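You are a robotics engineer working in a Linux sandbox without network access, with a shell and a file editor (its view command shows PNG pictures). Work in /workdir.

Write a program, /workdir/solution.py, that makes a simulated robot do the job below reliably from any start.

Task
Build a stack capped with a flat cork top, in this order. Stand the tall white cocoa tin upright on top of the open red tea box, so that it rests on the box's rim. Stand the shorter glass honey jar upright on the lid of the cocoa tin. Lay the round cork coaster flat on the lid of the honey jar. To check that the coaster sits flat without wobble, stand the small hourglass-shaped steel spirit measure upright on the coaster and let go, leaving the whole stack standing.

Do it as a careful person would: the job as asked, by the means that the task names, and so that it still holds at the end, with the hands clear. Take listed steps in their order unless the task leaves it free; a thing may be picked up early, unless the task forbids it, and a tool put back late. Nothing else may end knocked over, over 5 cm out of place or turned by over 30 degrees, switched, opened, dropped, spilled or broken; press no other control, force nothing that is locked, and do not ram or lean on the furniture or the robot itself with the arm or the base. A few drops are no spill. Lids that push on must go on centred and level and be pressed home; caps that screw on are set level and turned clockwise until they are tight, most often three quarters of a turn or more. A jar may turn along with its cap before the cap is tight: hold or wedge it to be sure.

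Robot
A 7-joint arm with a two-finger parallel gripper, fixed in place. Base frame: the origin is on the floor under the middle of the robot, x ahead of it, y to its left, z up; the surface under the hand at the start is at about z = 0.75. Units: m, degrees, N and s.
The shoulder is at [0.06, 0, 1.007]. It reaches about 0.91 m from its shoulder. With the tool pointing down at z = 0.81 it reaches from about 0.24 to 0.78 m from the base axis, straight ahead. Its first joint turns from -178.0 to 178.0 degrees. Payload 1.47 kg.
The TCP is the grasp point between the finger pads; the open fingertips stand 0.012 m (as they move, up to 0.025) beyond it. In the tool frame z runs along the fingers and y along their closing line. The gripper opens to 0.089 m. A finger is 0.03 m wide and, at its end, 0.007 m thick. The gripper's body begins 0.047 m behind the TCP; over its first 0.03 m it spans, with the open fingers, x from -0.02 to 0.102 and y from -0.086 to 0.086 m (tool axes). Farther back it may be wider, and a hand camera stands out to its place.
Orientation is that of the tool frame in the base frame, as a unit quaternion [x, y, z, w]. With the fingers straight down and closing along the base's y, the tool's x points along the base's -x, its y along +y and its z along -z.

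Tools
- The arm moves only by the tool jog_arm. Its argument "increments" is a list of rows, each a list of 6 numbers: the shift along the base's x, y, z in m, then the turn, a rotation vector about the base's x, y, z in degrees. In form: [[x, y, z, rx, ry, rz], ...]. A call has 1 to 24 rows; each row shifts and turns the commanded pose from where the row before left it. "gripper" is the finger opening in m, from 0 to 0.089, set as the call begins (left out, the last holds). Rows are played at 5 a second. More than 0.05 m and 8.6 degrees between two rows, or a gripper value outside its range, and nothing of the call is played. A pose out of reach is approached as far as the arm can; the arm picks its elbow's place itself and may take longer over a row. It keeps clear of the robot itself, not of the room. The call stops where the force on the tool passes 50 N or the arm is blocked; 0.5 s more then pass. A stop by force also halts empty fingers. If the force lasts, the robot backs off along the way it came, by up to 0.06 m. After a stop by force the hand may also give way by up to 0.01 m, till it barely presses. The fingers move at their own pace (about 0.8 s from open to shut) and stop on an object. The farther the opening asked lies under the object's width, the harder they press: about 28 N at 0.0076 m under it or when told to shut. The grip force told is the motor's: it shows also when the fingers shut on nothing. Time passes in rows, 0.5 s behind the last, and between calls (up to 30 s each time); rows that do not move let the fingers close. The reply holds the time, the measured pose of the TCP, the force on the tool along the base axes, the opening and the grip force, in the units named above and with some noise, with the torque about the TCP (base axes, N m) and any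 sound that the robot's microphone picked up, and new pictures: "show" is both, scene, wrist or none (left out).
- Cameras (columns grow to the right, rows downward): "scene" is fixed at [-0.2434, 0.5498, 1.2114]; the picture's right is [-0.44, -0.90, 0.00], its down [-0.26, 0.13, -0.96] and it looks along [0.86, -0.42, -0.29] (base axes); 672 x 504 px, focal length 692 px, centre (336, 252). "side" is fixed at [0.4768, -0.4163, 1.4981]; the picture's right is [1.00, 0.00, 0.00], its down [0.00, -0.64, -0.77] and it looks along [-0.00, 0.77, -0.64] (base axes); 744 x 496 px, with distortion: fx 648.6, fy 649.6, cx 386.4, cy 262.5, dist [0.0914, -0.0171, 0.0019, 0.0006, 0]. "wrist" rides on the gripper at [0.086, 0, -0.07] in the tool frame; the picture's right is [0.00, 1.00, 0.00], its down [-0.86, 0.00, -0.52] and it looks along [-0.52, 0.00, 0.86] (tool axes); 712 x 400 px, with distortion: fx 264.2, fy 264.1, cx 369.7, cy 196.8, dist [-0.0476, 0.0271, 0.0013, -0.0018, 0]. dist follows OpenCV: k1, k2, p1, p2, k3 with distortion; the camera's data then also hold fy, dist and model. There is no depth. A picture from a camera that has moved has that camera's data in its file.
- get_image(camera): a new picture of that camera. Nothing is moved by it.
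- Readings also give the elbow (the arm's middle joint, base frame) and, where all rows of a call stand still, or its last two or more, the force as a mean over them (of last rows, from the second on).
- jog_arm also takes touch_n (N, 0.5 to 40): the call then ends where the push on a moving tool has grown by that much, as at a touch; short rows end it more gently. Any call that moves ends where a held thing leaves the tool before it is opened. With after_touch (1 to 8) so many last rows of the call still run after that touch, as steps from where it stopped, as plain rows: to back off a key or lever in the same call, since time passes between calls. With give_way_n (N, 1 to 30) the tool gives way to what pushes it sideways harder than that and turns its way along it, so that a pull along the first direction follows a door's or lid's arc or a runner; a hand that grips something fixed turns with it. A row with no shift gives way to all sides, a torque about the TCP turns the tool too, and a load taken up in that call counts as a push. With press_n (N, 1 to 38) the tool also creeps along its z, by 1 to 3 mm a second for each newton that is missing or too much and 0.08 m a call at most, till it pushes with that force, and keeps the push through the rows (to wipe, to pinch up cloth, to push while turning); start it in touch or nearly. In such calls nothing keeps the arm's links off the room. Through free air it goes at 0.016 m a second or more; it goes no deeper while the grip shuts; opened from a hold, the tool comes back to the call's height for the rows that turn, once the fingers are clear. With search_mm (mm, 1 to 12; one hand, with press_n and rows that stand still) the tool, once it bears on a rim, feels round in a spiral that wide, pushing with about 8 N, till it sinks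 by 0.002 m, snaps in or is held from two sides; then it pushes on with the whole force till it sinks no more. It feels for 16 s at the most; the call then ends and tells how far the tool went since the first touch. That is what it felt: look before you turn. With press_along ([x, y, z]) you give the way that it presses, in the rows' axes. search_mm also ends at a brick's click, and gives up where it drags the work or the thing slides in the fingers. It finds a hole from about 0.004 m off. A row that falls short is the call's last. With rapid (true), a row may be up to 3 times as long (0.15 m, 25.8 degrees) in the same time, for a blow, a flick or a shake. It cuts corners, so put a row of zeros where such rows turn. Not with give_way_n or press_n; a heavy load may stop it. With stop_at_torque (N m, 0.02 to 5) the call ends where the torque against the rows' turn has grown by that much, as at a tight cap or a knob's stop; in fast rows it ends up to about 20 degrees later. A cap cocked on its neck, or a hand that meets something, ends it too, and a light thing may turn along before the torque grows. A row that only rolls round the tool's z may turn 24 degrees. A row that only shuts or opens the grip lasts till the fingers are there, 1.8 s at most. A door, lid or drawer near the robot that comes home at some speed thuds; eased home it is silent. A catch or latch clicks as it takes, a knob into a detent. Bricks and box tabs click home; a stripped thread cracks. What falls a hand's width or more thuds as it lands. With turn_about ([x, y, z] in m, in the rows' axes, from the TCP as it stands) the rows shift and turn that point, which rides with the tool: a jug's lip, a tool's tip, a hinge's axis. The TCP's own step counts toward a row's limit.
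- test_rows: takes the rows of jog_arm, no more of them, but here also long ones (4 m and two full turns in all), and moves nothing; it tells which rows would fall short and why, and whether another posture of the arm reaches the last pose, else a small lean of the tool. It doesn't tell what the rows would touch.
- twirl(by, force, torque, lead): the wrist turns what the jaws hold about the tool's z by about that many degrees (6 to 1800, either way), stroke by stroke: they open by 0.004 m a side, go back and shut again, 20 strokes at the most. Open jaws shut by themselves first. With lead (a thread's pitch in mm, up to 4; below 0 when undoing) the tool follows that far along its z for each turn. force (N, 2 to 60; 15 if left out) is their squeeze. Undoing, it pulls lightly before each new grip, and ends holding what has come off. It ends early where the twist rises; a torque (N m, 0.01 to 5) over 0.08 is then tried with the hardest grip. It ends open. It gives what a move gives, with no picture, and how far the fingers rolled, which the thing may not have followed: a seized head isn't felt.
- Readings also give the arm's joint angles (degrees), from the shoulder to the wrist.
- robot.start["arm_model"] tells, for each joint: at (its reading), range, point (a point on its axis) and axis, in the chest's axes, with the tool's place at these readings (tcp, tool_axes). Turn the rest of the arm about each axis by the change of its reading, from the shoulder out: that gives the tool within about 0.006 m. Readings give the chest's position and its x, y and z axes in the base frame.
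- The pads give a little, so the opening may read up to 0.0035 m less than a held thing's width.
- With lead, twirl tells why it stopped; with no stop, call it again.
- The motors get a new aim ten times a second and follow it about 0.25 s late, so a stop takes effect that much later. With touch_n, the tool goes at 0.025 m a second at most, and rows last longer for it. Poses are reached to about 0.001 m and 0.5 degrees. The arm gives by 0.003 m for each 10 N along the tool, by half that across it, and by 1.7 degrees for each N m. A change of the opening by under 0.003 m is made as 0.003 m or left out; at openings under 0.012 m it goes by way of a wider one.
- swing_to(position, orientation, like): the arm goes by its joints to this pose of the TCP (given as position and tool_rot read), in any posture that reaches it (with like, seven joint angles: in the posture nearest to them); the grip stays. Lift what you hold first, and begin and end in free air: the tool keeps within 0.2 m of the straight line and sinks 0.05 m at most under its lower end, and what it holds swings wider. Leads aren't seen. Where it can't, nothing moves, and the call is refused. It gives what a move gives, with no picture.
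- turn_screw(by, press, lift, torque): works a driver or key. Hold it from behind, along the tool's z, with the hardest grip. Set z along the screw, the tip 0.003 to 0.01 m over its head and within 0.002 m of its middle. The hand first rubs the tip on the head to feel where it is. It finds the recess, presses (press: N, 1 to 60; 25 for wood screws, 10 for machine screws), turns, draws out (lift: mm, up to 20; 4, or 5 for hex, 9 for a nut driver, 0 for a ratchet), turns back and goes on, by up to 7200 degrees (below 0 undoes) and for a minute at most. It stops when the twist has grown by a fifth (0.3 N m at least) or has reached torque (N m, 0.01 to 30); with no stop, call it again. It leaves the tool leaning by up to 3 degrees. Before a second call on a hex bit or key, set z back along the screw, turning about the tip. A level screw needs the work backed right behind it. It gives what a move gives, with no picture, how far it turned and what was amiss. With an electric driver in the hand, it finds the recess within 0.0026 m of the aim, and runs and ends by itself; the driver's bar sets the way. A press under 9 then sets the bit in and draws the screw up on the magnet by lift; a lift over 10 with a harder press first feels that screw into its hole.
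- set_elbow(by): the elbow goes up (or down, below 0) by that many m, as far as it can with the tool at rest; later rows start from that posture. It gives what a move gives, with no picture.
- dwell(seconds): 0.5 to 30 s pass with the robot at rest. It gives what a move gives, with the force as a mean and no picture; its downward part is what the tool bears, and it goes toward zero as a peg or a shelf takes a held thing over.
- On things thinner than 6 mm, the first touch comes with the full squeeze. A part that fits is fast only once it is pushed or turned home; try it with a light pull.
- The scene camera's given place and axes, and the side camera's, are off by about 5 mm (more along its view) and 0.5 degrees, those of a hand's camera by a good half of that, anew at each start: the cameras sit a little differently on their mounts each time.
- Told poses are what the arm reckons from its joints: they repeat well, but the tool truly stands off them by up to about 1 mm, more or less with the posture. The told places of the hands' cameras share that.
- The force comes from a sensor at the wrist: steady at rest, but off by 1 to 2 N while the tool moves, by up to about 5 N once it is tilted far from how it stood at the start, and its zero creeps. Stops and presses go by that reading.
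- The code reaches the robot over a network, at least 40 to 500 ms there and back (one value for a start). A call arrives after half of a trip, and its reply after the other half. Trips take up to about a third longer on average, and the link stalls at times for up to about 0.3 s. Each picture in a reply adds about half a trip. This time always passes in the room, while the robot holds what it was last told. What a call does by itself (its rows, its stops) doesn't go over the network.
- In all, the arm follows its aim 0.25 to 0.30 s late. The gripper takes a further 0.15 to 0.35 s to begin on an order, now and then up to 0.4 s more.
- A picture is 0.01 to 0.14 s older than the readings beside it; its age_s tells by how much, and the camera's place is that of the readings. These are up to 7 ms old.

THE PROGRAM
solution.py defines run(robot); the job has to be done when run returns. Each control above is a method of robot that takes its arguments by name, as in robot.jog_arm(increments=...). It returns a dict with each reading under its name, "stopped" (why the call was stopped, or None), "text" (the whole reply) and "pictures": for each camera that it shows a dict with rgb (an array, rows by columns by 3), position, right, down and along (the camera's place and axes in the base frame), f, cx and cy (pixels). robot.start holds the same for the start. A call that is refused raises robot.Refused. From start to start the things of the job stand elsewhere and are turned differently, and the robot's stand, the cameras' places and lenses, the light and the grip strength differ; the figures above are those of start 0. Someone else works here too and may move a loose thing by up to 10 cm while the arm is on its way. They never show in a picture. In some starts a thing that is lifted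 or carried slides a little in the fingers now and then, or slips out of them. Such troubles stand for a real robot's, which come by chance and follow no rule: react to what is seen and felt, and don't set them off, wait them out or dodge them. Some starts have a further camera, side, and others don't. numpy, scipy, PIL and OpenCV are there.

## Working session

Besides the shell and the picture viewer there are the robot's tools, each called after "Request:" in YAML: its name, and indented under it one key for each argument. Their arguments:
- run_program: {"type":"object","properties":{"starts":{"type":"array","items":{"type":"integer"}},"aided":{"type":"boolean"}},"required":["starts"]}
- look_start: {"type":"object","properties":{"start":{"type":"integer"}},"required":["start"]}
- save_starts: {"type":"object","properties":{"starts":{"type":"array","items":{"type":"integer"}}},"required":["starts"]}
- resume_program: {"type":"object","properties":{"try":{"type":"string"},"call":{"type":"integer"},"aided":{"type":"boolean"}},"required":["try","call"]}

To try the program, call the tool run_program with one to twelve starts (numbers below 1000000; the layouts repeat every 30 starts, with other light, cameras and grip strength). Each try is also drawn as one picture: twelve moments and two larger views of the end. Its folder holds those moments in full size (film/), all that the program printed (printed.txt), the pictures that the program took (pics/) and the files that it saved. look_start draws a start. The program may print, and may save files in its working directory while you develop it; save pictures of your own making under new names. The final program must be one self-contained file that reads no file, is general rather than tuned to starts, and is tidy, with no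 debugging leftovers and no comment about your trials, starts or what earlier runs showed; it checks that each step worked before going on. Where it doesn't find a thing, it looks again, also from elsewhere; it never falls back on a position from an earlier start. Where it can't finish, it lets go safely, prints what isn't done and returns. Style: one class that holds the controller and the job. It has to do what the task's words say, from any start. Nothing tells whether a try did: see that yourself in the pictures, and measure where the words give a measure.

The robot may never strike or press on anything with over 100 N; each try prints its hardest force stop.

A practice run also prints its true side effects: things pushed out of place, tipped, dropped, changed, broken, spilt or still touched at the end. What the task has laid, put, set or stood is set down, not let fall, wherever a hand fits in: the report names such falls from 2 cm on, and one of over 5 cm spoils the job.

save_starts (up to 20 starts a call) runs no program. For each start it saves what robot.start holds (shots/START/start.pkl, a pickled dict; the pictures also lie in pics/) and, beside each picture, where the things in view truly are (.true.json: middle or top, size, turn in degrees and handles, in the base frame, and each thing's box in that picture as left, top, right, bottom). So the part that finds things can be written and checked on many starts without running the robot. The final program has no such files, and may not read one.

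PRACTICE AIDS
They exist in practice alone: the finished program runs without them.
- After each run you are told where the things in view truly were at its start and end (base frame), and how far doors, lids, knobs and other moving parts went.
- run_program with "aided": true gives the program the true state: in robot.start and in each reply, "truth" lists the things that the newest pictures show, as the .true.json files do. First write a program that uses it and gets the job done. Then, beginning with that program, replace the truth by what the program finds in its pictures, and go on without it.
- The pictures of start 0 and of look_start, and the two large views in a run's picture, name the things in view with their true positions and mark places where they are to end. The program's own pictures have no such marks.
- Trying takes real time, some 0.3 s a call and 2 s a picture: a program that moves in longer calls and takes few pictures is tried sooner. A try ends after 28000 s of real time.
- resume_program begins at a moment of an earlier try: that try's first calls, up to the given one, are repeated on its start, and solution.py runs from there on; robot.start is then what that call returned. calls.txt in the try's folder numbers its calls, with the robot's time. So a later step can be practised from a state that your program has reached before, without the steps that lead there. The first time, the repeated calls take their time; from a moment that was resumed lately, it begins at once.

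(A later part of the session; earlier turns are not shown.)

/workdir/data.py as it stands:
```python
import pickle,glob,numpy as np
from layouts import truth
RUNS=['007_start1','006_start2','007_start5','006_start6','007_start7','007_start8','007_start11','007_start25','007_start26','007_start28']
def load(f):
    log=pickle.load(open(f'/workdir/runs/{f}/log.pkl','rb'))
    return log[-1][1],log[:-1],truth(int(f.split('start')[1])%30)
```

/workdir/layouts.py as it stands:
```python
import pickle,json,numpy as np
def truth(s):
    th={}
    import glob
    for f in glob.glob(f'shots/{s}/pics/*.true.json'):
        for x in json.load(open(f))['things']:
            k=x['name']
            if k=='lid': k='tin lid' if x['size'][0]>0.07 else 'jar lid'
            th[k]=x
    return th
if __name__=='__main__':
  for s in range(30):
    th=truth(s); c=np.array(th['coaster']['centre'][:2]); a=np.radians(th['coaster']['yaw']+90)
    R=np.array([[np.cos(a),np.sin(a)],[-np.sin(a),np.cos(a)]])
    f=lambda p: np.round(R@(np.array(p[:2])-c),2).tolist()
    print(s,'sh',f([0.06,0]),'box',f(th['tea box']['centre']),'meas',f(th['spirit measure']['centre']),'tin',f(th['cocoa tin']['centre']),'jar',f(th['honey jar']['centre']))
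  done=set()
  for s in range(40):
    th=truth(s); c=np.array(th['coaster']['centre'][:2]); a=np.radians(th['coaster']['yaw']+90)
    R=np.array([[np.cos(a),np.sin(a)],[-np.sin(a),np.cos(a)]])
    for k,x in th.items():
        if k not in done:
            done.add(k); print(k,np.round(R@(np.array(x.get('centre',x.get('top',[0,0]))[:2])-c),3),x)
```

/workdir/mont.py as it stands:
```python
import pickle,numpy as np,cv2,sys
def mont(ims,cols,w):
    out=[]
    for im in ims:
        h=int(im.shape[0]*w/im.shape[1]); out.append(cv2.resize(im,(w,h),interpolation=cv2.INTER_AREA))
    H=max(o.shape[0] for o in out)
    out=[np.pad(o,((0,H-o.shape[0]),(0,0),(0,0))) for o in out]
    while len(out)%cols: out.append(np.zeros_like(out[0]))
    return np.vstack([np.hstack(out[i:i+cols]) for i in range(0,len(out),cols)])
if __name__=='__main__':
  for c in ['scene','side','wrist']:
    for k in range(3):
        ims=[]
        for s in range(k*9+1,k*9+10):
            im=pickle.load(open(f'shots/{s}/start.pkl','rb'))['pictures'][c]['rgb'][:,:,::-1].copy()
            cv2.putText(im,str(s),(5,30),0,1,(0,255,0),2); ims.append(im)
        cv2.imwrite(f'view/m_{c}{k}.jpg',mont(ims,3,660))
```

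View /workdir/view/a.jpg

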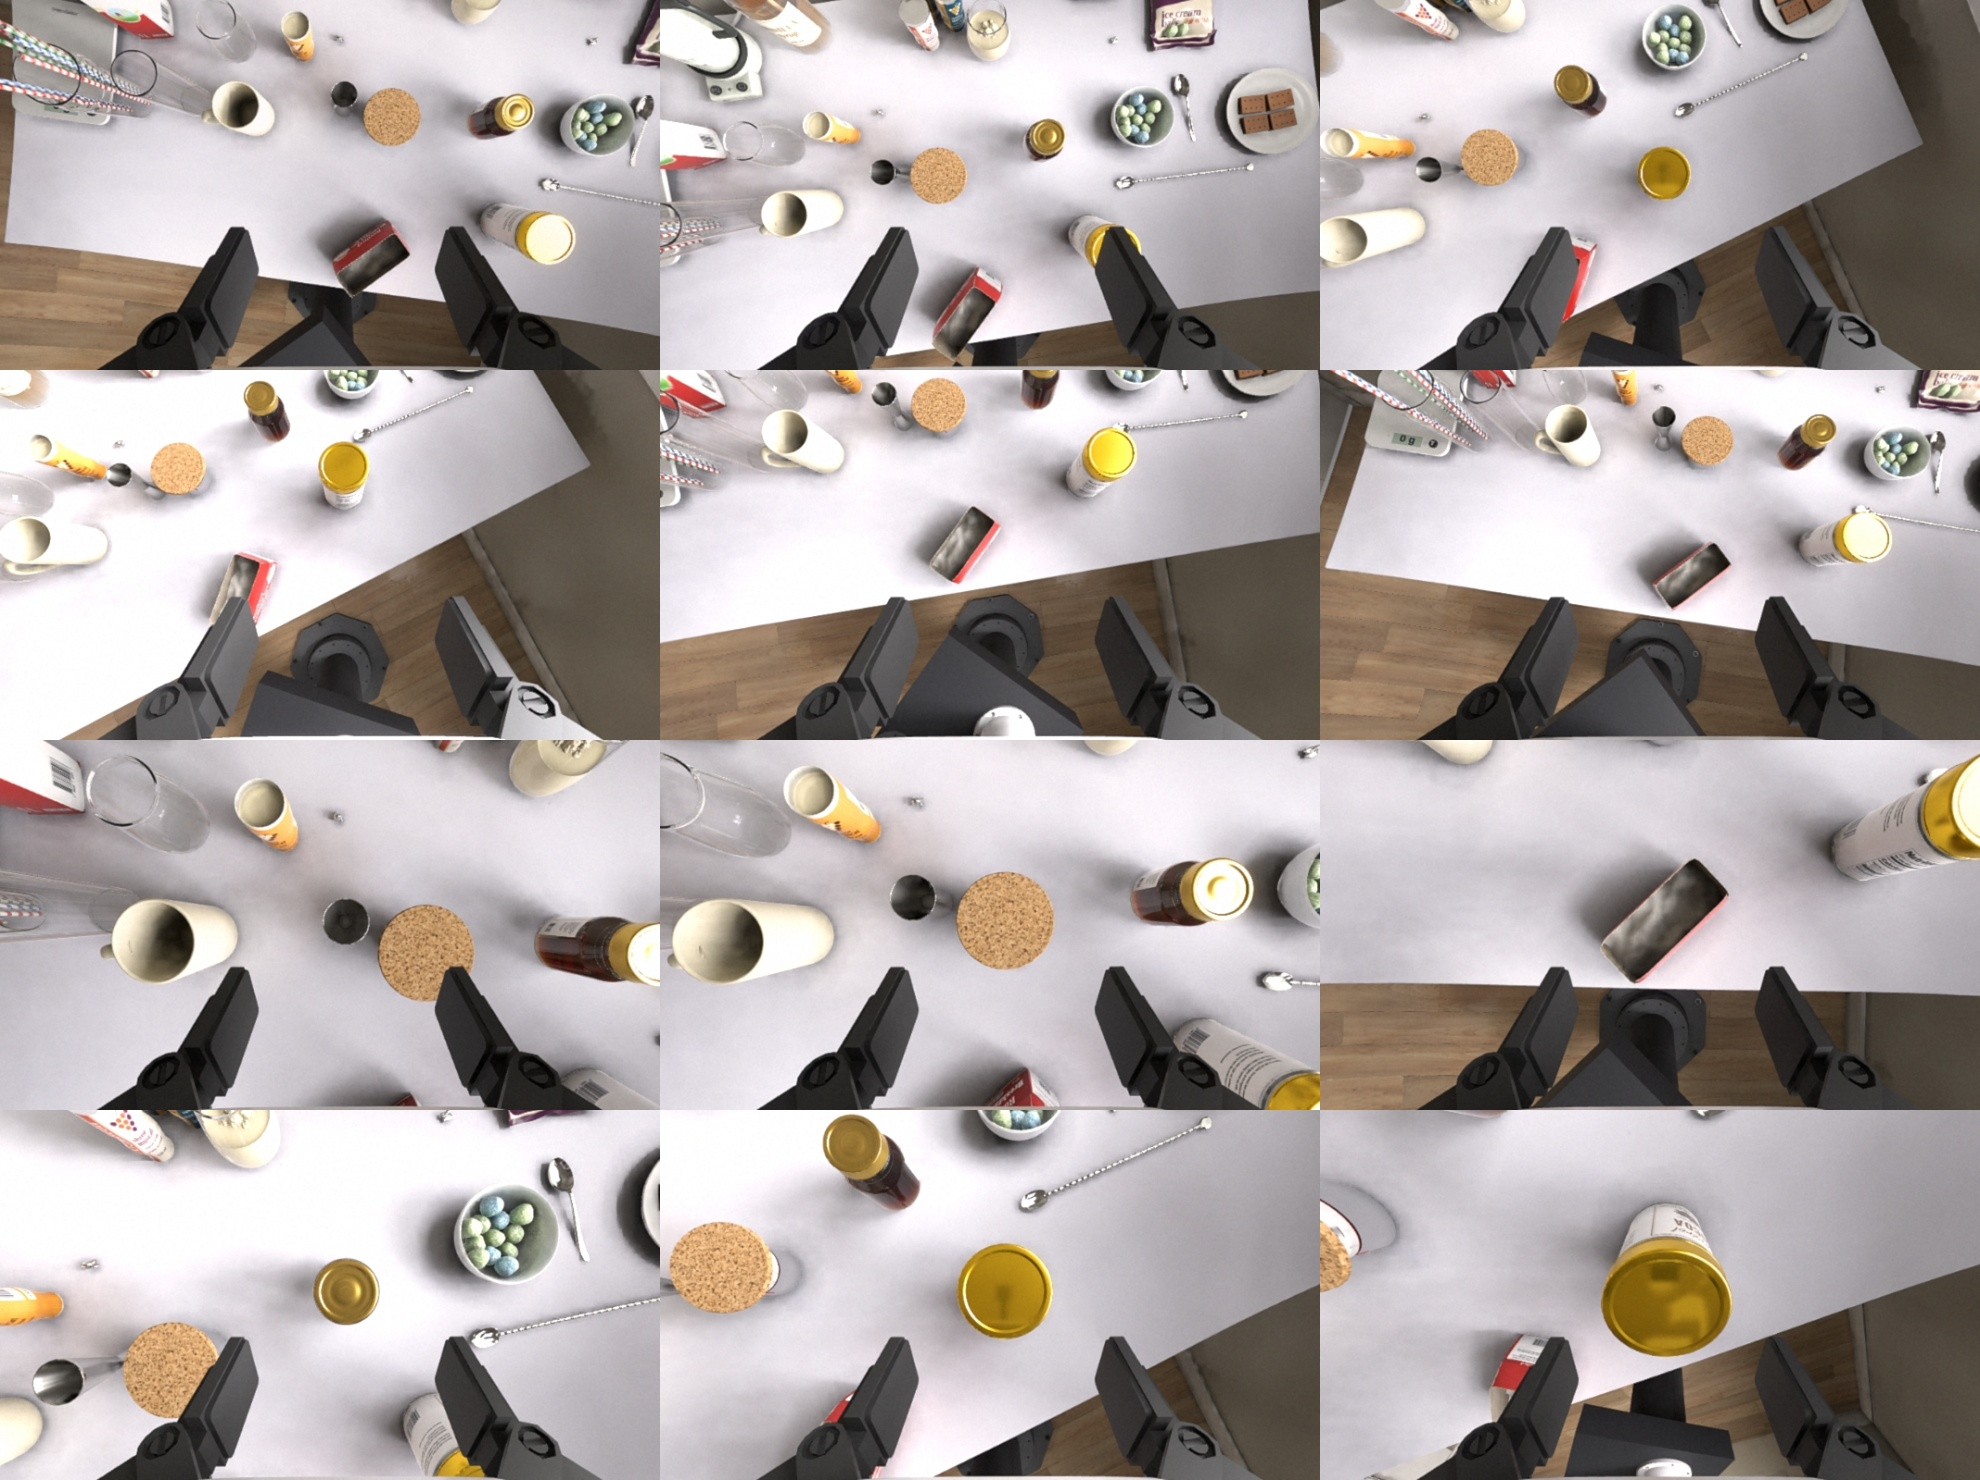

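View /workdir/view/b.jpg

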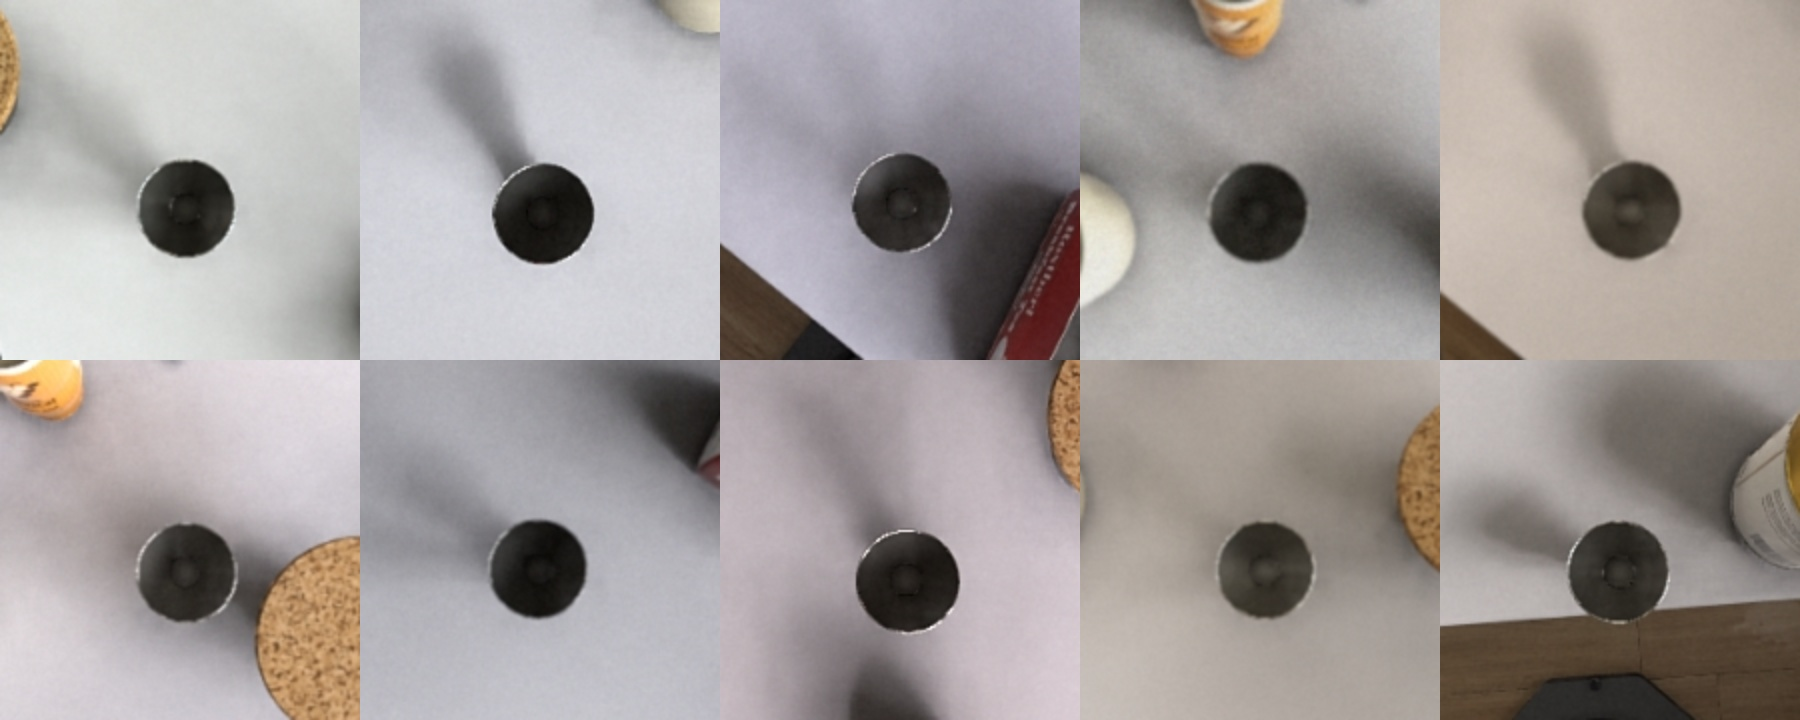

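```bash
cd /workdir; cat > t6.py <<'E'
from data import *; import cv2; from mont import mont
def proj(c,P):
    X=(P-c['position'])@np.array([c['right'],c['down'],c['along']]).T
    return cv2.projectPoints(X.reshape(-1,3),np.zeros(3),np.zeros(3),np.array([[c['f'],0,c['cx']],[0,c.get('fy',c['f']),c['cy']],[0,0,1]]),np.array(c.get('dist',np.zeros(5)),float))[0][:,0]
ims=[]
for f in RUNS:
    st,log,th=load(f); out=f[4:]+' '
    for t,r in log:
        k={'cocoa tin':'tin lid','honey jar':'jar lid'}.get(t,t)
        if k not in th: continue
        c=r['pictures']['wrist']; im=c['rgb'].astype(np.float32)
        px=im[::4,::4].reshape(-1,3); l=px.mean(1); ok=(px.max(1)<250); w=np.median(px[ok&(l>np.percentile(l[ok],50))],0); im*=w.mean()/w
        hsv=cv2.cvtColor(im/255,cv2.COLOR_RGB2HSV)
        a=np.linspace(0,6.28,60); rr=th[k]['size'][0]/2*.8 if k!='tea box' else .02
        P=np.c_[th[k]['centre'][0]+rr*np.cos(a),th[k]['centre'][1]+rr*np.sin(a),a*0+th[k]['foot_top_z'][1]]
        u,v=np.clip(np.round(proj(c,P)),0,[711,399]).astype(int).T
        h,s,vv=np.median(hsv[v,u],0); out+='%s h%3.0f s%.2f v%.2f | '%(k[:5],h,s,vv*255/w.mean())
        if k=='tea box':
            y=np.radians(th[k]['yaw']); gx,gy=np.meshgrid(np.arange(-.09,.09,.0005),np.arange(-.05,.05,.0005))
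            P=np.stack([th[k]['centre'][0]+gx*np.cos(y)-gy*np.sin(y),th[k]['centre'][1]+gx*np.sin(y)+gy*np.cos(y),gx*0+.828],-1)
            m=proj(c,P.reshape(-1,3)).reshape(*gx.shape,2).astype(np.float32); o=cv2.remap(c['rgb'][:,:,::-1].copy(),m,None,cv2.INTER_CUBIC)
            o[::20,::20]=(0,255,0); ims.append(o)
    print(out,(w/w.mean()).round(2))
cv2.imwrite('view/a.png',mont(ims[:8],4,360))
E
python3 t6.py
```

```text
start1 spiri h 47 s0.12 v0.22 | coast h 34 s0.46 v0.88 | tea b h  4 s0.35 v0.52 | jar l h 42 s0.68 v0.47 | tin l h 45 s0.90 v0.73 |  [1.   1.01 0.99]
start2 spiri h 47 s0.16 v0.16 | coast h 33 s0.47 v0.90 | tea b h 49 s0.13 v0.51 | jar l h 42 s0.71 v0.49 | tin l h 45 s0.92 v0.70 |  [1.   0.99 1.01]
start5 spiri h 45 s0.11 v0.28 | coast h 33 s0.45 v0.94 | tea b h 43 s0.14 v0.37 | jar l h 42 s0.63 v0.59 | tin l h249 s0.01 v0.75 |  [1.   0.97 1.03]
start6 spiri h 43 s0.16 v0.20 | coast h 34 s0.47 v0.87 | tea b h 48 s0.10 v0.54 | jar l h 43 s0.68 v0.54 | tin l h 47 s0.87 v0.90 |  [1.01 1.   0.98]
start7 spiri h 49 s0.11 v0.40 | coast h 33 s0.49 v0.86 | tea b h 47 s0.14 v0.56 | jar l h 43 s0.64 v0.73 | tin l h 45 s0.86 v0.88 |  [1.07 1.   0.93]
start8 spiri h 44 s0.14 v0.23 | coast h 34 s0.45 v0.91 | tea b h 45 s0.14 v0.48 | jar l h 41 s0.64 v0.61 | tin l h 45 s0.90 v0.67 |  [1.01 0.98 1.01]
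start11 spiri h 43 s0.13 v0.17 | coast h 34 s0.47 v0.89 | tea b h 51 s0.08 v0.56 | jar l h 43 s0.70 v0.49 | tin l h 45 s0.86 v0.69 |  [1.   0.98 1.02]
start25 spiri h 39 s0.18 v0.18 | coast h 32 s0.48 v0.82 | tea b h 52 s0.09 v0.57 | jar l h 42 s0.68 v0.53 | tin l h 45 s0.88 v0.85 |  [1.03 0.97 1.  ]
start26 spiri h 46 s0.13 v0.33 | coast h 34 s0.48 v0.83 | tea b h 48 s0.09 v0.57 | jar l h 42 s0.66 v0.64 | tin l h 45 s0.87 v0.87 |  [1.05 1.   0.96]
start28 spiri h 53 s0.11 v0.30 | coast h 34 s0.47 v0.89 | tea b h 49 s0.08 v0.55 | jar l h 42 s0.65 v0.78 | tin l h 45 s0.87 v0.84 |  [1.03 0.99 0.98]
```

View /workdir/view/a.png

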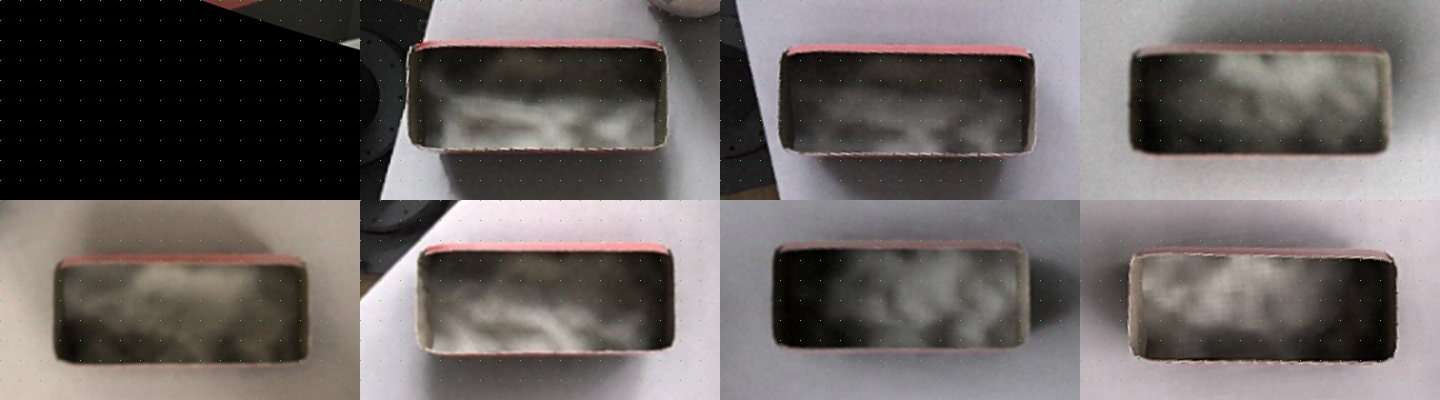

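```bash
mkdir -p /workdir/src; cd /workdir; cat > src/00_head.py <<'E'
"""Stack a cocoa tin, a honey jar, a cork coaster and a spirit measure on a tea box."""
from collections import namedtuple
from types import SimpleNamespace

import cv2
import numpy as np
from scipy import ndimage
from scipy.optimize import least_squares
from scipy.spatial.transform import Rotation

TABLE = 0.75
UP = np.array([0.0, 0.0, 1.0])

BOX, TIN, JAR, COASTER, MEASURE = "tea box", "cocoa tin", "honey jar", "coaster", "spirit measure"
STACK = [BOX, TIN, JAR, COASTER, MEASURE]

# radius: of the top outline; skirt: how far that outline goes down; body: the widest radius;
# width: where the fingers hold it; colour: what its top looks like from above.
Shape = namedtuple("Shape", "radius skirt body height width colour")
SHAPES = {
    BOX: Shape(None, 0.0, 0.043, 0.078, None, "dark"),
    TIN: Shape(0.043, 0.017, 0.043, 0.129, 0.085, "gold"),
    JAR: Shape(0.030, 0.013, 0.035, 0.099, 0.070, "gold"),
    COASTER: Shape(0.050, 0.006, 0.050, 0.006, 0.006, "cork"),
    MEASURE: Shape(0.021, 0.0, 0.022, 0.088, 0.042, "dark"),
}
BOX_RIM = (0.063, 0.026)  # half length and half width


class StackBuilder:
    """Controller and job. A thing's place is [x, y, z of its top, yaw]."""

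E
cat > src/30_vision.py <<'E'
    # ------------------------------------------------------------------ pictures

    def make_view(self, reading, camera="wrist"):
        """A picture with its camera's data, white-balanced on the table, and its colour cues."""
        shot = reading["pictures"][camera]
        view = SimpleNamespace(
            on_hand=camera == "wrist",
            axes=np.array([shot["right"], shot["down"], shot["along"]]).T,
            origin=np.array(shot["position"], float),
            focal=np.array([shot["f"], shot.get("fy", shot["f"])]),
            centre=np.array([shot["cx"], shot["cy"]]),
            dist=shot.get("dist", np.zeros(5)),
            usable=np.ones(shot["rgb"].shape[:2], np.uint8))
        if view.on_hand:
            position, rotation = self.pose_of(reading)
            view.origin = position + rotation @ self.mount
            self.mask_hand(view, reading)

        rgb = shot["rgb"].astype(np.float32)
        sample = rgb[::3, ::3][view.usable[::3, ::3] > 0]
        sample = sample[np.ptp(sample, axis=1) < 0.25 * sample.max(axis=1)]
        sample = sample[sample.mean(axis=1) >= np.percentile(sample.mean(axis=1), 40)]
        unclipped = sample[sample.max(axis=1) <= max(250, sample.max(axis=1).min())]
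        white = np.median(unclipped, axis=0)
        view.rgb = rgb / (white / white.mean() * np.median(sample))

        hue, saturation, value = cv2.split(cv2.cvtColor(view.rgb, cv2.COLOR_RGB2HSV))
        band = self.band
        glare = rgb.min(axis=2) > 235
        view.cues = {
            "gold": np.maximum(band(hue, 34, 39, 60, 66) * band(saturation, 0.25, 0.5), 0.4 * glare),
            "cork": band(hue, 20, 26, 37, 42) * band(saturation, 0.2, 0.33, 0.62, 0.75),
            "dark": 1 - band(value, 0.45, 0.85),
            "red": band((hue + 180) % 360, 155, 165, 190, 197) * band(saturation, 0.2, 0.4)}
        return view

    @staticmethod
    def band(values, *corners):
        """Soft test: 0 to 1 between the first two corners, back to 0 between the last two."""
        return np.interp(values, corners, (0, 1, 1, 0)[:len(corners)]).astype(np.float32)

    def mask_hand(self, view, reading):
        """Blank the fingers, the palm and the held thing in a view of the hand camera."""
        position, rotation = self.pose_of(reading)
        half = reading["opening"] / 2
        tip = self.fingertip(reading["opening"]) + 0.003
        parts = [[(x, y, z) for x in (-0.03, 0.024) for y in (-0.07, 0.07) for z in (-0.047, -0.06)]]
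        for side in (-1, 1):
            inner = side * (half - 0.004)
            parts.append([(x, y, z) for x in (-0.019, 0.019) for y, z in (
                (inner, tip), (inner, -0.05), (side * (half + 0.013), tip), (side * (half + 0.02), -0.05))])
            parts.append([(x, y, z) for x in (-0.019, 0.019) for y, z in (
                (inner, tip - 0.035), (inner, -0.05), (side * (half + 0.02), tip - 0.035), (side * 0.09, -0.047))])
        parts = [np.array(part) @ rotation.T + position for part in parts]
        if self.held:
            shape = SHAPES[self.held.name]
            angle = np.linspace(0, 2 * np.pi, 24)
            ring = (shape.body + 0.004) * np.c_[np.cos(angle), np.sin(angle), 0 * angle]
            hull = np.r_[ring + 0.002 * UP, ring - (shape.height + 0.004) * UP]
            parts.append((hull @ self.held.axes.T + self.held.top) @ rotation.T + position)
        for part in parts:
            pixels = np.clip(self.project(view, part), -3000, 3000).astype(np.int32)
            cv2.fillConvexPoly(view.usable, cv2.convexHull(pixels), 0)

    def camera_pose(self, view):
        """Place and axes of a view's camera, with the hand camera's mounting error taken out."""
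        if not view.on_hand:
            return view.origin, view.axes
        return (view.origin + view.axes @ self.mount_error[:3],
                view.axes @ cv2.Rodrigues(self.mount_error[3:])[0])

    def project(self, view, points):
        origin, axes = self.camera_pose(view)
        local = (points - origin) @ axes
        depth = np.maximum(local[..., 2], 1e-3)
        x, y = local[..., 0] / depth, local[..., 1] / depth
        r2 = np.minimum(x * x + y * y, 4.0)
        k1, k2, p1, p2, k3 = view.dist
        radial = 1 + r2 * (k1 + r2 * (k2 + r2 * k3))
        bent = np.stack([x * radial + 2 * p1 * x * y + p2 * (r2 + 2 * x * x),
                         y * radial + 2 * p2 * x * y + p1 * (r2 + 2 * y * y)], axis=-1)
        return bent * view.focal + view.centre

    @staticmethod
    def sample(image, pixels):
        """The image's values at a 2-D array of pixel places; 0 outside of it."""
        return cv2.remap(image, np.clip(pixels, -9, 9000).astype(np.float32), None, cv2.INTER_LINEAR)

    # ------------------------------------------------------------------ finding things

    @staticmethod
    def outline(name, yaw=0.0):
        """Points round a thing's top, from its middle, and their outward normals."""
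        if name == BOX:
            length, width = BOX_RIM
            along, across = np.linspace(-0.85, 0.85, 20) * length, np.linspace(-0.7, 0.7, 12) * width
            points = np.r_[along + 1j * width, along - 1j * width, length + 1j * across, -length + 1j * across]
            normals = np.repeat([1j, -1j, 1, -1], [20, 20, 12, 12])
        else:
            normals = np.exp(2j * np.pi * np.arange(64) / 64)
            points = SHAPES[name].radius * normals
        return [np.c_[z.real, z.imag, np.zeros(len(z))] for z in (points * np.exp(1j * yaw), normals * np.exp(1j * yaw))]

    def top_view(self, views, colour, grid):
        """Edge directions and a colour cue, averaged over the views, on a level grid of points."""
        total, weights = np.zeros(grid.shape[:2] + (3,), np.float32), np.zeros(grid.shape[:2], np.float32)
        for view in views:
            pixels = self.project(view, grid)
            ray = grid - view.origin
            weight = cv2.erode(self.sample(view.usable, pixels), np.ones((5, 5))) * ray[..., 2] ** 2
            weight = (weight / np.sum(ray ** 2, axis=-1) ** 2).astype(np.float32)
            flat = cv2.GaussianBlur(self.sample(view.rgb, pixels), (0, 0), 0.8)
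            gx, gy = (cv2.Sobel(flat, -1, dx, 1 - dx, scale=0.125) for dx in (1, 0))
            xx, yy, xy = (cv2.GaussianBlur((a * b).mean(axis=2), (0, 0), 0.8) for a, b in ((gx, gx), (gy, gy), (gx, gy)))
            energy = xx + yy + 0.035 ** 2
            layers = [(xx - yy) / energy, 2 * xy / energy, self.sample(view.cues[colour], pixels)]
            total += np.dstack(layers) * weight[..., None]
            weights += weight
        return cv2.split(total / (weights[..., None] + 0.05))

    def search(self, name, views, centre, span, tops, step=0.002):
        """The place within span of centre that looks most like the thing, and its score (0 to 1)."""
        half = int(0.09 / step)
        offsets = np.arange(-int(span / step) - half, int(span / step) + half + 1) * step
        best, best_place = -1.0, None
        for top in tops:
            grid = np.dstack(np.meshgrid(centre[0] + offsets, centre[1] + offsets) + (np.full((len(offsets),) * 2, top),))
            cos2, sin2, cue = self.top_view(views, SHAPES[name].colour, grid)
            for yaw in np.radians(np.arange(0, 180, 5)) if name == BOX else [0.0]:
                points, normals = self.outline(name, yaw)
                turn = 2 * np.arctan2(normals[:, 1], normals[:, 0])

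                def gather(field, where, weights):
                    kernel = np.zeros((2 * half + 1,) * 2, np.float32)
                    cells = np.round(where[:, :2] / step).astype(int) + half
                    np.add.at(kernel, (cells[:, 1], cells[:, 0]), weights / len(where))
                    return cv2.matchTemplate(field, kernel, cv2.TM_CCORR)

                edges = gather(cos2, points, np.cos(turn)) + gather(sin2, points, np.sin(turn))
                inside = gather(cue, np.r_[points - 0.004 * normals, 0.6 * points], 1.0)
                outside = gather(cue, points + 0.014 * normals, 1.0)
                score = np.sqrt(np.maximum(edges, 0) * np.maximum(inside - 0.5 * outside, 0))
                row, column = np.unravel_index(score.argmax(), score.shape)
                if score[row, column] > best:
                    best, best_place = score[row, column], np.r_[grid[row + half, column + half], yaw]
        return best_place, float(best)

    def match_outline(self, name, place, view, reach):
        """Edges in a view within reach (m) of the thing's outline, and how many were looked for."""
        shape = SHAPES[name]
        points, normals = self.outline(name, place[3])
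        points += place[:3]
        facing = np.sum(normals * (self.camera_pose(view)[0] - points), axis=1) > 0
        drop = shape.skirt * facing
        points[:, 2] -= drop
        pixels = self.project(view, points)
        tangent = self.project(view, points + 0.001 * np.cross(UP, normals)) - pixels
        across = tangent[:, ::-1] * [1, -1] / (np.linalg.norm(tangent, axis=1, keepdims=True) + 1e-9)
        across *= np.sign(np.sum(across * (self.project(view, points + 0.001 * normals) - pixels), axis=1))[:, None]

        limit = np.clip(reach * view.focal[0] / np.linalg.norm(place[:3] - view.origin), 2, 25)
        steps = np.arange(-np.ceil(limit) - 1, np.ceil(limit) + 1.1, 0.5)
        line = pixels[:, None] + steps[:, None] * across[:, None]
        visible = self.sample(view.usable, line).min(axis=1) > 0
        mix = [1, 1, 1] if shape.colour == "dark" else [-1.5, -0.5, 2]
        profile = self.sample(view.rgb, line) @ (np.array(mix) / 3)
        slope = ndimage.gaussian_filter1d(profile, 1.5, axis=1, order=1, mode="nearest") * 2
        peak = 1 + (slope * np.exp(-0.4 * (steps / limit) ** 2))[:, 1:-1].argmax(axis=1)
        before, at, after = (slope[np.arange(len(peak)), peak + k] for k in (-1, 0, 1))
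        shift = np.clip(0.5 * (after - before) / np.maximum(2 * at - before - after, 1e-6), -1, 1)
        edge = pixels + (steps[peak] + 0.5 * shift)[:, None] * across
        good = visible & (at > 0.02)
        return SimpleNamespace(name=name, view=view, index=np.flatnonzero(good), drop=drop[good],
                               edge=edge[good], across=across[good], sought=visible.sum())

    def misfit(self, match, place):
        """Distances (px) of the matched edges from the outline of a thing at this place."""
        points = self.outline(match.name, place[3])[0][match.index] + place[:3] - match.drop[:, None] * UP
        return np.sum((self.project(match.view, points) - match.edge) * match.across, axis=1)

    def refine(self, places, views, top_sigma=0.002, calibrate=False):
        """Fit things' places to the edges in the views; calibrating also fits the camera's mount."""
        names = list(places)
        first = np.concatenate([places[name] for name in names] + [np.zeros(6)] * calibrate)
        sigma = np.concatenate([[0.03, 0.03, 0.02 if name == COASTER else top_sigma, 0.5] for name in names]
                               + [[0.003] * 3, [0.005] * 3] * calibrate)
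        guess = first.copy()
        if calibrate:
            guess[-6:] = self.mount_error

        def unpack(values):
            if calibrate:
                self.mount_error = values[-6:].copy()
            return {name: values[4 * i:4 * i + 4].copy() for i, name in enumerate(names)}

        def residuals(values, matches, softness):
            now = unpack(values)
            errors = np.concatenate([self.misfit(match, now[match.name]) for match in matches] + [[]])
            return np.r_[errors / np.sqrt(1 + np.abs(errors) / softness) ** 1.5, (values - first) / sigma]

        for reach, softness in ((0.008, 3.0), (0.004, 1.5), (0.003, 1.0)):
            matches = [self.match_outline(name, place, view, reach)
                       for name, place in unpack(guess).items() for view in views]
            matches = [match for match in matches if len(match.index) >= max(12, 0.5 * match.sought)]
            guess = least_squares(residuals, guess, x_scale=sigma, max_nfev=12, args=(matches, softness)).x
        return unpack(guess)

    def support(self, name, place, view):
        """How many outline points a view can show, and the share of them that lie on an edge."""
        match = self.match_outline(name, place, view, 0.005)
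        tolerance = max(1.2, 0.0015 * view.focal[0] / np.linalg.norm(place[:3] - view.origin))
        return match.sought, np.sum(np.abs(self.misfit(match, place)) < tolerance) / max(match.sought, 1)

E
cat > dev.py <<'E'
import glob,numpy as np,types,sys
def build(parts=None):
    src=''.join(open(f).read() for f in sorted(glob.glob('/workdir/src/*.py')))
    m=types.ModuleType('sol'); exec(compile(src,'sol','exec'),m.__dict__); return m
if __name__=='__main__':
    open('/workdir/solution.py','w').write(''.join(open(f).read() for f in sorted(glob.glob('/workdir/src/*.py'))))
E
cat > src/10_base.py <<'E'
    def __init__(self, robot):
        self.robot = robot
        self.reading = robot.start
        position, rotation = self.pose_of(robot.start)
        self.mount = rotation.T @ (robot.start["pictures"]["wrist"]["position"] - position)
        self.mount_error = np.zeros(6)
        self.held = None

    @staticmethod
    def pose_of(reading):
        return np.array(reading["position"]), Rotation.from_quat(reading["tool_rot"]).as_matrix()

    @staticmethod
    def fingertip(opening):
        """How far the fingertips stand beyond the TCP; they advance as they shut."""
        return 0.025 - 0.013 * (opening / 0.089) ** 2.5

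E
cat > t7.py <<'E'
from data import *; import dev,time,types,sys
m=dev.build(); np.set_printoptions(precision=1,suppress=True,linewidth=170)
KEY={m.BOX:'tea box',m.TIN:'tin lid',m.JAR:'jar lid',m.COASTER:'coaster',m.MEASURE:'spirit measure'}
for f in RUNS:
    st,log,th=load(f); b=m.StackBuilder(types.SimpleNamespace(start=st)); t0=time.time()
    T={n:np.r_[th[k]['centre'][:2],th[k]['foot_top_z'][1],np.radians(th[k]['yaw'])] for n,k in KEY.items()}
    V=[b.make_view(r) for t,r in log]; sv=V[:6]; P={}; out=''
    for n in m.STACK:
        p,s=b.search(n,sv,[.45,.15],.55,[T[n][2]],.003); P[n]=p
        # runner-up
        out+='%s %.2f e%.0f | '%(n[:3],s,1000*np.linalg.norm(p[:2]-T[n][:2]))
    t1=time.time()
    print(f[4:],out,'%.1fs'%(t1-t0))
    for vs in (sv,V):
        b.mount_error[:]=0
        Q=b.refine(P,vs,calibrate=True)
        print('    ',*[1000*(Q[n][:3]-T[n][:3]) for n in m.STACK],'cal',1000*b.mount_error,'%.1fs'%(time.time()-t1))
    print('     sup',[round(float(b.support(n,Q[n],V[i])[1]),2) for n,i in zip([m.MEASURE,m.COASTER,m.BOX,m.JAR,m.TIN],range(6,11))])
E
python3 t7.py
```

```text
start1 tea 0.71 e5 | coc 0.62 e6 | hon 0.70 e6 | coa 0.82 e6 | spi 0.88 e7 |  1.7s
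     [-0.6 -0.5  1.6] [ 0.2  0.3 -2.8] [ 0.3 -0.  -1.4] [ 0.3 -0.1 -0.6] [ 0.2 -0.2  0.1] cal [-3.5  3.1 -5.1 -2.  -1.1 -2.6] 1.6s
     [-0.2 -1.6  2.7] [ 0.3  0.1 -2.2] [ 0.7  0.3 -1.7] [ 0.2  0.2 -0.6] [0.5 0.  0.4] cal [-4.2  1.6 -5.1 -5.  -0.2 -3.2] 4.2s
     sup [1.0, 1.0, 0.0, 0.89, 0.0]
start2 tea 0.61 e4 | coc 0.80 e4 | hon 0.78 e0 | coa 0.85 e3 | spi 0.92 e1 |  1.9s
     [-1.8  0.1  1.7] [-0.2 -0.4 -1.4] [-0.6 -1.3 -1.4] [-0.1 -0.5 -0.2] [ 0.2 -0.9 -0.1] cal [-0.7  1.2  0.1 -2.9  4.5  4.1] 1.6s
     [-1.   1.4  3.3] [ 0.2  0.4 -1.8] [-0.4 -0.1 -1.4] [-0.1  0.8 -0.3] [-0.3 -0.   0.4] cal [-1.7 -0.4 -0.4 -4.7  4.6  2.6] 4.9s
     sup [1.0, 1.0, 0.67, 0.88, 0.0]
start5 tea 0.69 e9 | coc 0.81 e9 | hon 0.70 e5 | coa 0.76 e4 | spi 0.80 e9 |  1.6s
     [-1.   0.5  0.9] [ 0.4  0.5 -1.1] [-0.1  1.5 -1.5] [-0.7  1.4 -0.5] [-0.8  1.1  0.9] cal [-0.8  5.9 -3.4 -2.4 -0.9  3.4] 1.5s
     [-0.9  0.3  3.2] [ 0.1  0.6 -0.9] [-0.9  0.8 -2.1] [-1.1  0.4 -0.9] [-0.8 -0.  -0.5] cal [-0.5  6.1 -2.3 -3.1 -0.6  4.2] 4.1s
     sup [1.0, 1.0, 0.64, 0.88, 0.0]
start6 tea 0.72 e1 | coc 0.79 e5 | hon 0.77 e4 | coa 0.85 e2 | spi 0.82 e3 |  1.5s
     [ 0.7 -1.6  2. ] [-1.2 -0.2  0.3] [-0.5 -0.9 -0.6] [ 0.1 -0.9  0.3] [-0.1  0.4  0.2] cal [ 0.9  0.3 -0.7  2.   3.8  0.9] 1.9s
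     [ 1.2 -2.2  2. ] [-0.9 -1.3 -0.6] [-0.5 -1.9 -0.8] [ 0.6 -1.7 -0.1] [ 0.6 -0.7  0.3] cal [ 1.4 -0.6 -0.4  0.   4.3  2.1] 4.5s
     sup [1.0, 1.0, 0.69, 0.64, 0.0]
start7 tea 0.76 e5 | coc 0.77 e4 | hon 0.72 e5 | coa 0.81 e2 | spi 0.90 e4 |  1.7s
     [ 0.5 -0.1  2.8] [-0.8 -0.1 -1.6] [-0.1  0.3 -2.2] [-0.6 -0.2 -0.4] [ 0.5 -0.8  0.1] cal [-3.   0.7 -2.9 -5.6  0.6 -4.5] 1.8s
     [ 1.8 -0.4  2.7] [-0.   0.3 -1.2] [ 0.3  0.1 -0.8] [ 0.1  0.2 -0.1] [ 0.5 -0.1  0.2] cal [-3.9 -0.2 -3.6 -6.   1.9 -3.8] 4.7s
     sup [1.0, 1.0, 0.75, 0.84, 0.0]
start8 tea 0.74 e3 | coc 0.68 e2 | hon 0.72 e2 | coa 0.84 e4 | spi 0.81 e4 |  1.7s
     [1.5 0.3 2. ] [-0.  -1.7 -0.9] [ 1.7 -2.8 -1. ] [ 2.2 -2.2  0.3] [ 2.  -2.1  0.7] cal [-0.2  0.1 -2.8 -3.  -2.1  4. ] 2.1s
     [1.5 1.9 2.7] [ 0.8  0.2 -1.8] [ 1.4 -0.7 -0.7] [ 1.7 -0.3  0.1] [ 1.2 -0.3  0.4] cal [-2.  -1.9 -3.2 -5.3 -1.4  1.2] 5.3s
     sup [1.0, 1.0, 0.53, 0.8, 0.0]
start11 tea 0.65 e1 | coc 0.71 e2 | hon 0.77 e6 | coa 0.78 e2 | spi 0.91 e2 |  1.6s
     [-1.3 -1.8  1. ] [-0.3  0.1 -1.3] [-1.1 -0.5 -1.4] [-0.1 -0.7 -0. ] [-0.9 -0.2  0.1] cal [ 1.7  1.2 -5.1 -1.1 -0.1  3.4] 1.8s
     [-1.5 -1.5  3. ] [ 0.3  0.7 -1.2] [-0.8  0.2 -0.8] [ 0.1 -0.2  0.3] [-0.8  0.3  0.4] cal [ 0.9  0.6 -5.5 -1.1  0.9  2.6] 5.4s
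     sup [1.0, 1.0, 0.89, 0.94, 0.0]
start25 tea 0.63 e5 | coc 0.81 e4 | hon 0.81 e3 | coa 0.85 e2 | spi 0.86 e2 |  1.5s
     [ 0.3 -0.9  3.5] [-0.4 -0.3 -1. ] [ 0.  -0.9  0.5] [ 0.3 -0.3  1.7] [ 0.3 -0.2  2. ] cal [-3.5 -3.6  3.3 -4.2 -0.2  2.4] 1.5s
     [ 1.1 -0.1  3.1] [ 0.4  0.1 -0.9] [ 0.4  0.2 -0.2] [0.2 0.2 1. ] [0.4 0.2 0.9] cal [-4.5 -4.6  4.3 -4.9  0.9  1.5] 4.0s
     sup [1.0, 1.0, 0.7, 0.77, 0.0]
start26 tea 0.70 e4 | coc 0.75 e2 | hon 0.73 e5 | coa 0.77 e6 | spi 0.79 e4 |  1.5s
     [0.3 0.5 0.5] [-0.5 -1.  -2.4] [-0.7 -1.2 -1.7] [-0.2 -1.  -0.7] [ 0.2 -0.5 -1.2] cal [-1.2  2.2 -4.2  1.8 -2.5 -1.1] 2.0s
     [0.9 0.7 1.3] [ 0.4 -1.2 -1.8] [ 0.1 -0.9 -2.1] [ 0.6 -0.7 -1.1] [ 0.8 -0.3 -0.9] cal [-1.4  0.1 -5.  -1.5 -1.7 -0.9] 5.0s
     sup [1.0, 1.0, 0.95, 0.7, 0.0]
start28 tea 0.81 e2 | coc 0.87 e2 | hon 0.82 e3 | coa 0.83 e1 | spi 0.68 e2 |  1.5s
     [-2.4  0.3  3.6] [-1.6 -0.3 -1.7] [-1.2  0.1 -1.6] [-1.6  0.1 -0.6] [-1.  -0.5 -0.9] cal [ 3.3  2.   3.1  3.3 -6.8 -5.8] 1.9s
     [0.2 1.2 1.9] [-0.2  0.  -1.8] [ 0.4  0.3 -1.5] [ 0.1  0.9 -0.6] [ 0.5  0.1 -0.1] cal [ 3.2  0.7  2.7  3.7 -5.9 -5.3] 5.5s
     sup [1.0, 1.0, 0.83, 0.94, 0.0]
```

```bash
cd /workdir; cat > t8.py <<'E'
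from data import *; import dev,time,types,sys,cv2
from mont import mont
m=dev.build(); np.set_printoptions(precision=1,suppress=True,linewidth=170)
KEY={m.BOX:'tea box',m.TIN:'tin lid',m.JAR:'jar lid',m.COASTER:'coaster',m.MEASURE:'spirit measure'}
rows={n:[] for n in m.STACK}; ims=[]
for f in RUNS:
    st,log,th=load(f); b=m.StackBuilder(types.SimpleNamespace(start=st))
    T={n:np.r_[th[k]['centre'][:2],th[k]['foot_top_z'][1],np.radians(th[k]['yaw'])] for n,k in KEY.items()}
    V=[b.make_view(r) for t,r in log]
    Q=b.refine(T,V,calibrate=True,top_sigma=.0001)
    for n in m.STACK:
        for iv,v in enumerate(V):
            mt=b.match_outline(n,Q[n],v,.004)
            if len(mt.index)<30: continue
            e=-b.misfit(mt,Q[n]); pts,nr=b.outline(n,Q[n][3]); ray=v.origin-Q[n][:3]; D=np.linalg.norm(ray)
            slope=(nr[mt.index]@ray)/ray[2]
            rows[n].append(np.c_[e*ray[2]/264*1000,slope,slope*0+D,mt.index])
            if f in RUNS[3:5] and (n,iv) in[(m.TIN,10),(m.TIN,11),(m.JAR,9),(m.BOX,8)]:
                c=b.project(v,Q[n][:3]); o=np.clip(c.astype(int)-90,0,220+np.array([300,0])); im=cv2.resize(log[iv][1]['pictures']['wrist']['rgb'][o[1]:o[1]+180,o[0]:o[0]+180,::-1],None,fx=2.5,fy=2.5,interpolation=2)
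                for p,a,ee in zip(mt.edge,mt.across,e):
                    for q,col in((p,(0,0,255)),(p-ee*a,(255,0,0))): cv2.circle(im,tuple(np.round((q-o+.5)*2.5-.5).astype(int)),1,col,-1)
                ims.append(im)
for n in m.STACK:
    A=np.vstack(rows[n])
    for lo,hi in((0,.26),(.26,1)):
        B=A[(A[:,2]>lo)&(A[:,2]<hi)]
        print(n,hi,np.array([np.median(B[(B[:,1]>a)&(B[:,1]<c),0]) for a,c in zip([-2,-.6,-.3,-.1,0,.1,.3,.6],[-.6,-.3,-.1,0,.1,.3,.6,2])]))
    if n==m.BOX: print(np.array([np.median(A[(A[:,3]==i)&(np.abs(A[:,1])<.4),0]) for i in range(64)]))
cv2.imwrite('view/a.jpg',mont(ims[:8],4,450))
E
python3 t8.py 2>&1 | grep -v -i warn | grep -v "return\|ret ="
```

```text
tea box 0.26 [ 1.9  nan -1.6 -0.2  0.1  0.2  nan  2.6]
tea box 1 [ 0.9  0.3 -0.2 -0.1 -0.  -1.2 -1.3 -1.4]
[-0.7 -0.6 -0.6 -0.6 -0.7 -0.8 -0.8 -1.  -0.9 -1.1 -0.5 -0.6 -0.7 -0.5 -0.8 -0.9 -0.8 -0.8 -0.8 -0.7 -1.2 -0.7 -0.6 -0.7 -0.7 -0.9 -0.9 -0.7 -0.8 -0.5 -0.8 -1.  -1.
 -1.  -1.1 -1.1 -1.  -1.  -1.1 -1.1  1.   1.1  1.3  1.3  1.3  1.2  1.3  1.3  1.4  1.5  1.4  1.2  0.5  0.6  0.9  0.7  0.7  0.8  1.1  0.9  0.9  1.3  1.1  0.6]
cocoa tin 0.26 [-1.5 -1.9 -2.2 -3.3 -3.  -2.7 -2.1 -2.2]
cocoa tin 1 [-2.7 -3.1 -3.2 -3.1 -3.1 -2.8 -2.6 -2.1]
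honey jar 0.26 [-0.6 -1.4 -1.4 -1.3 -1.3 -2.2 -0.8 -1.2]
honey jar 1 [-1.3 -1.5 -1.5 -1.6 -1.4 -1.5 -0.9 -1.2]
coaster 0.26 [ nan  nan  nan -0.5 -0.5  nan  nan  nan]
coaster 1 [-1.2 -0.8 -0.7 -0.6 -0.5 -0.5 -0.8 -1. ]
spirit measure 0.26 [ 0.6 -0.3  0.5  0.   0.2  0.2 -0.1 -0.6]
spirit measure 1 [ 0.1  0.1  0.  -0.  -0.  -0.2 -0.3 -0.2]
```

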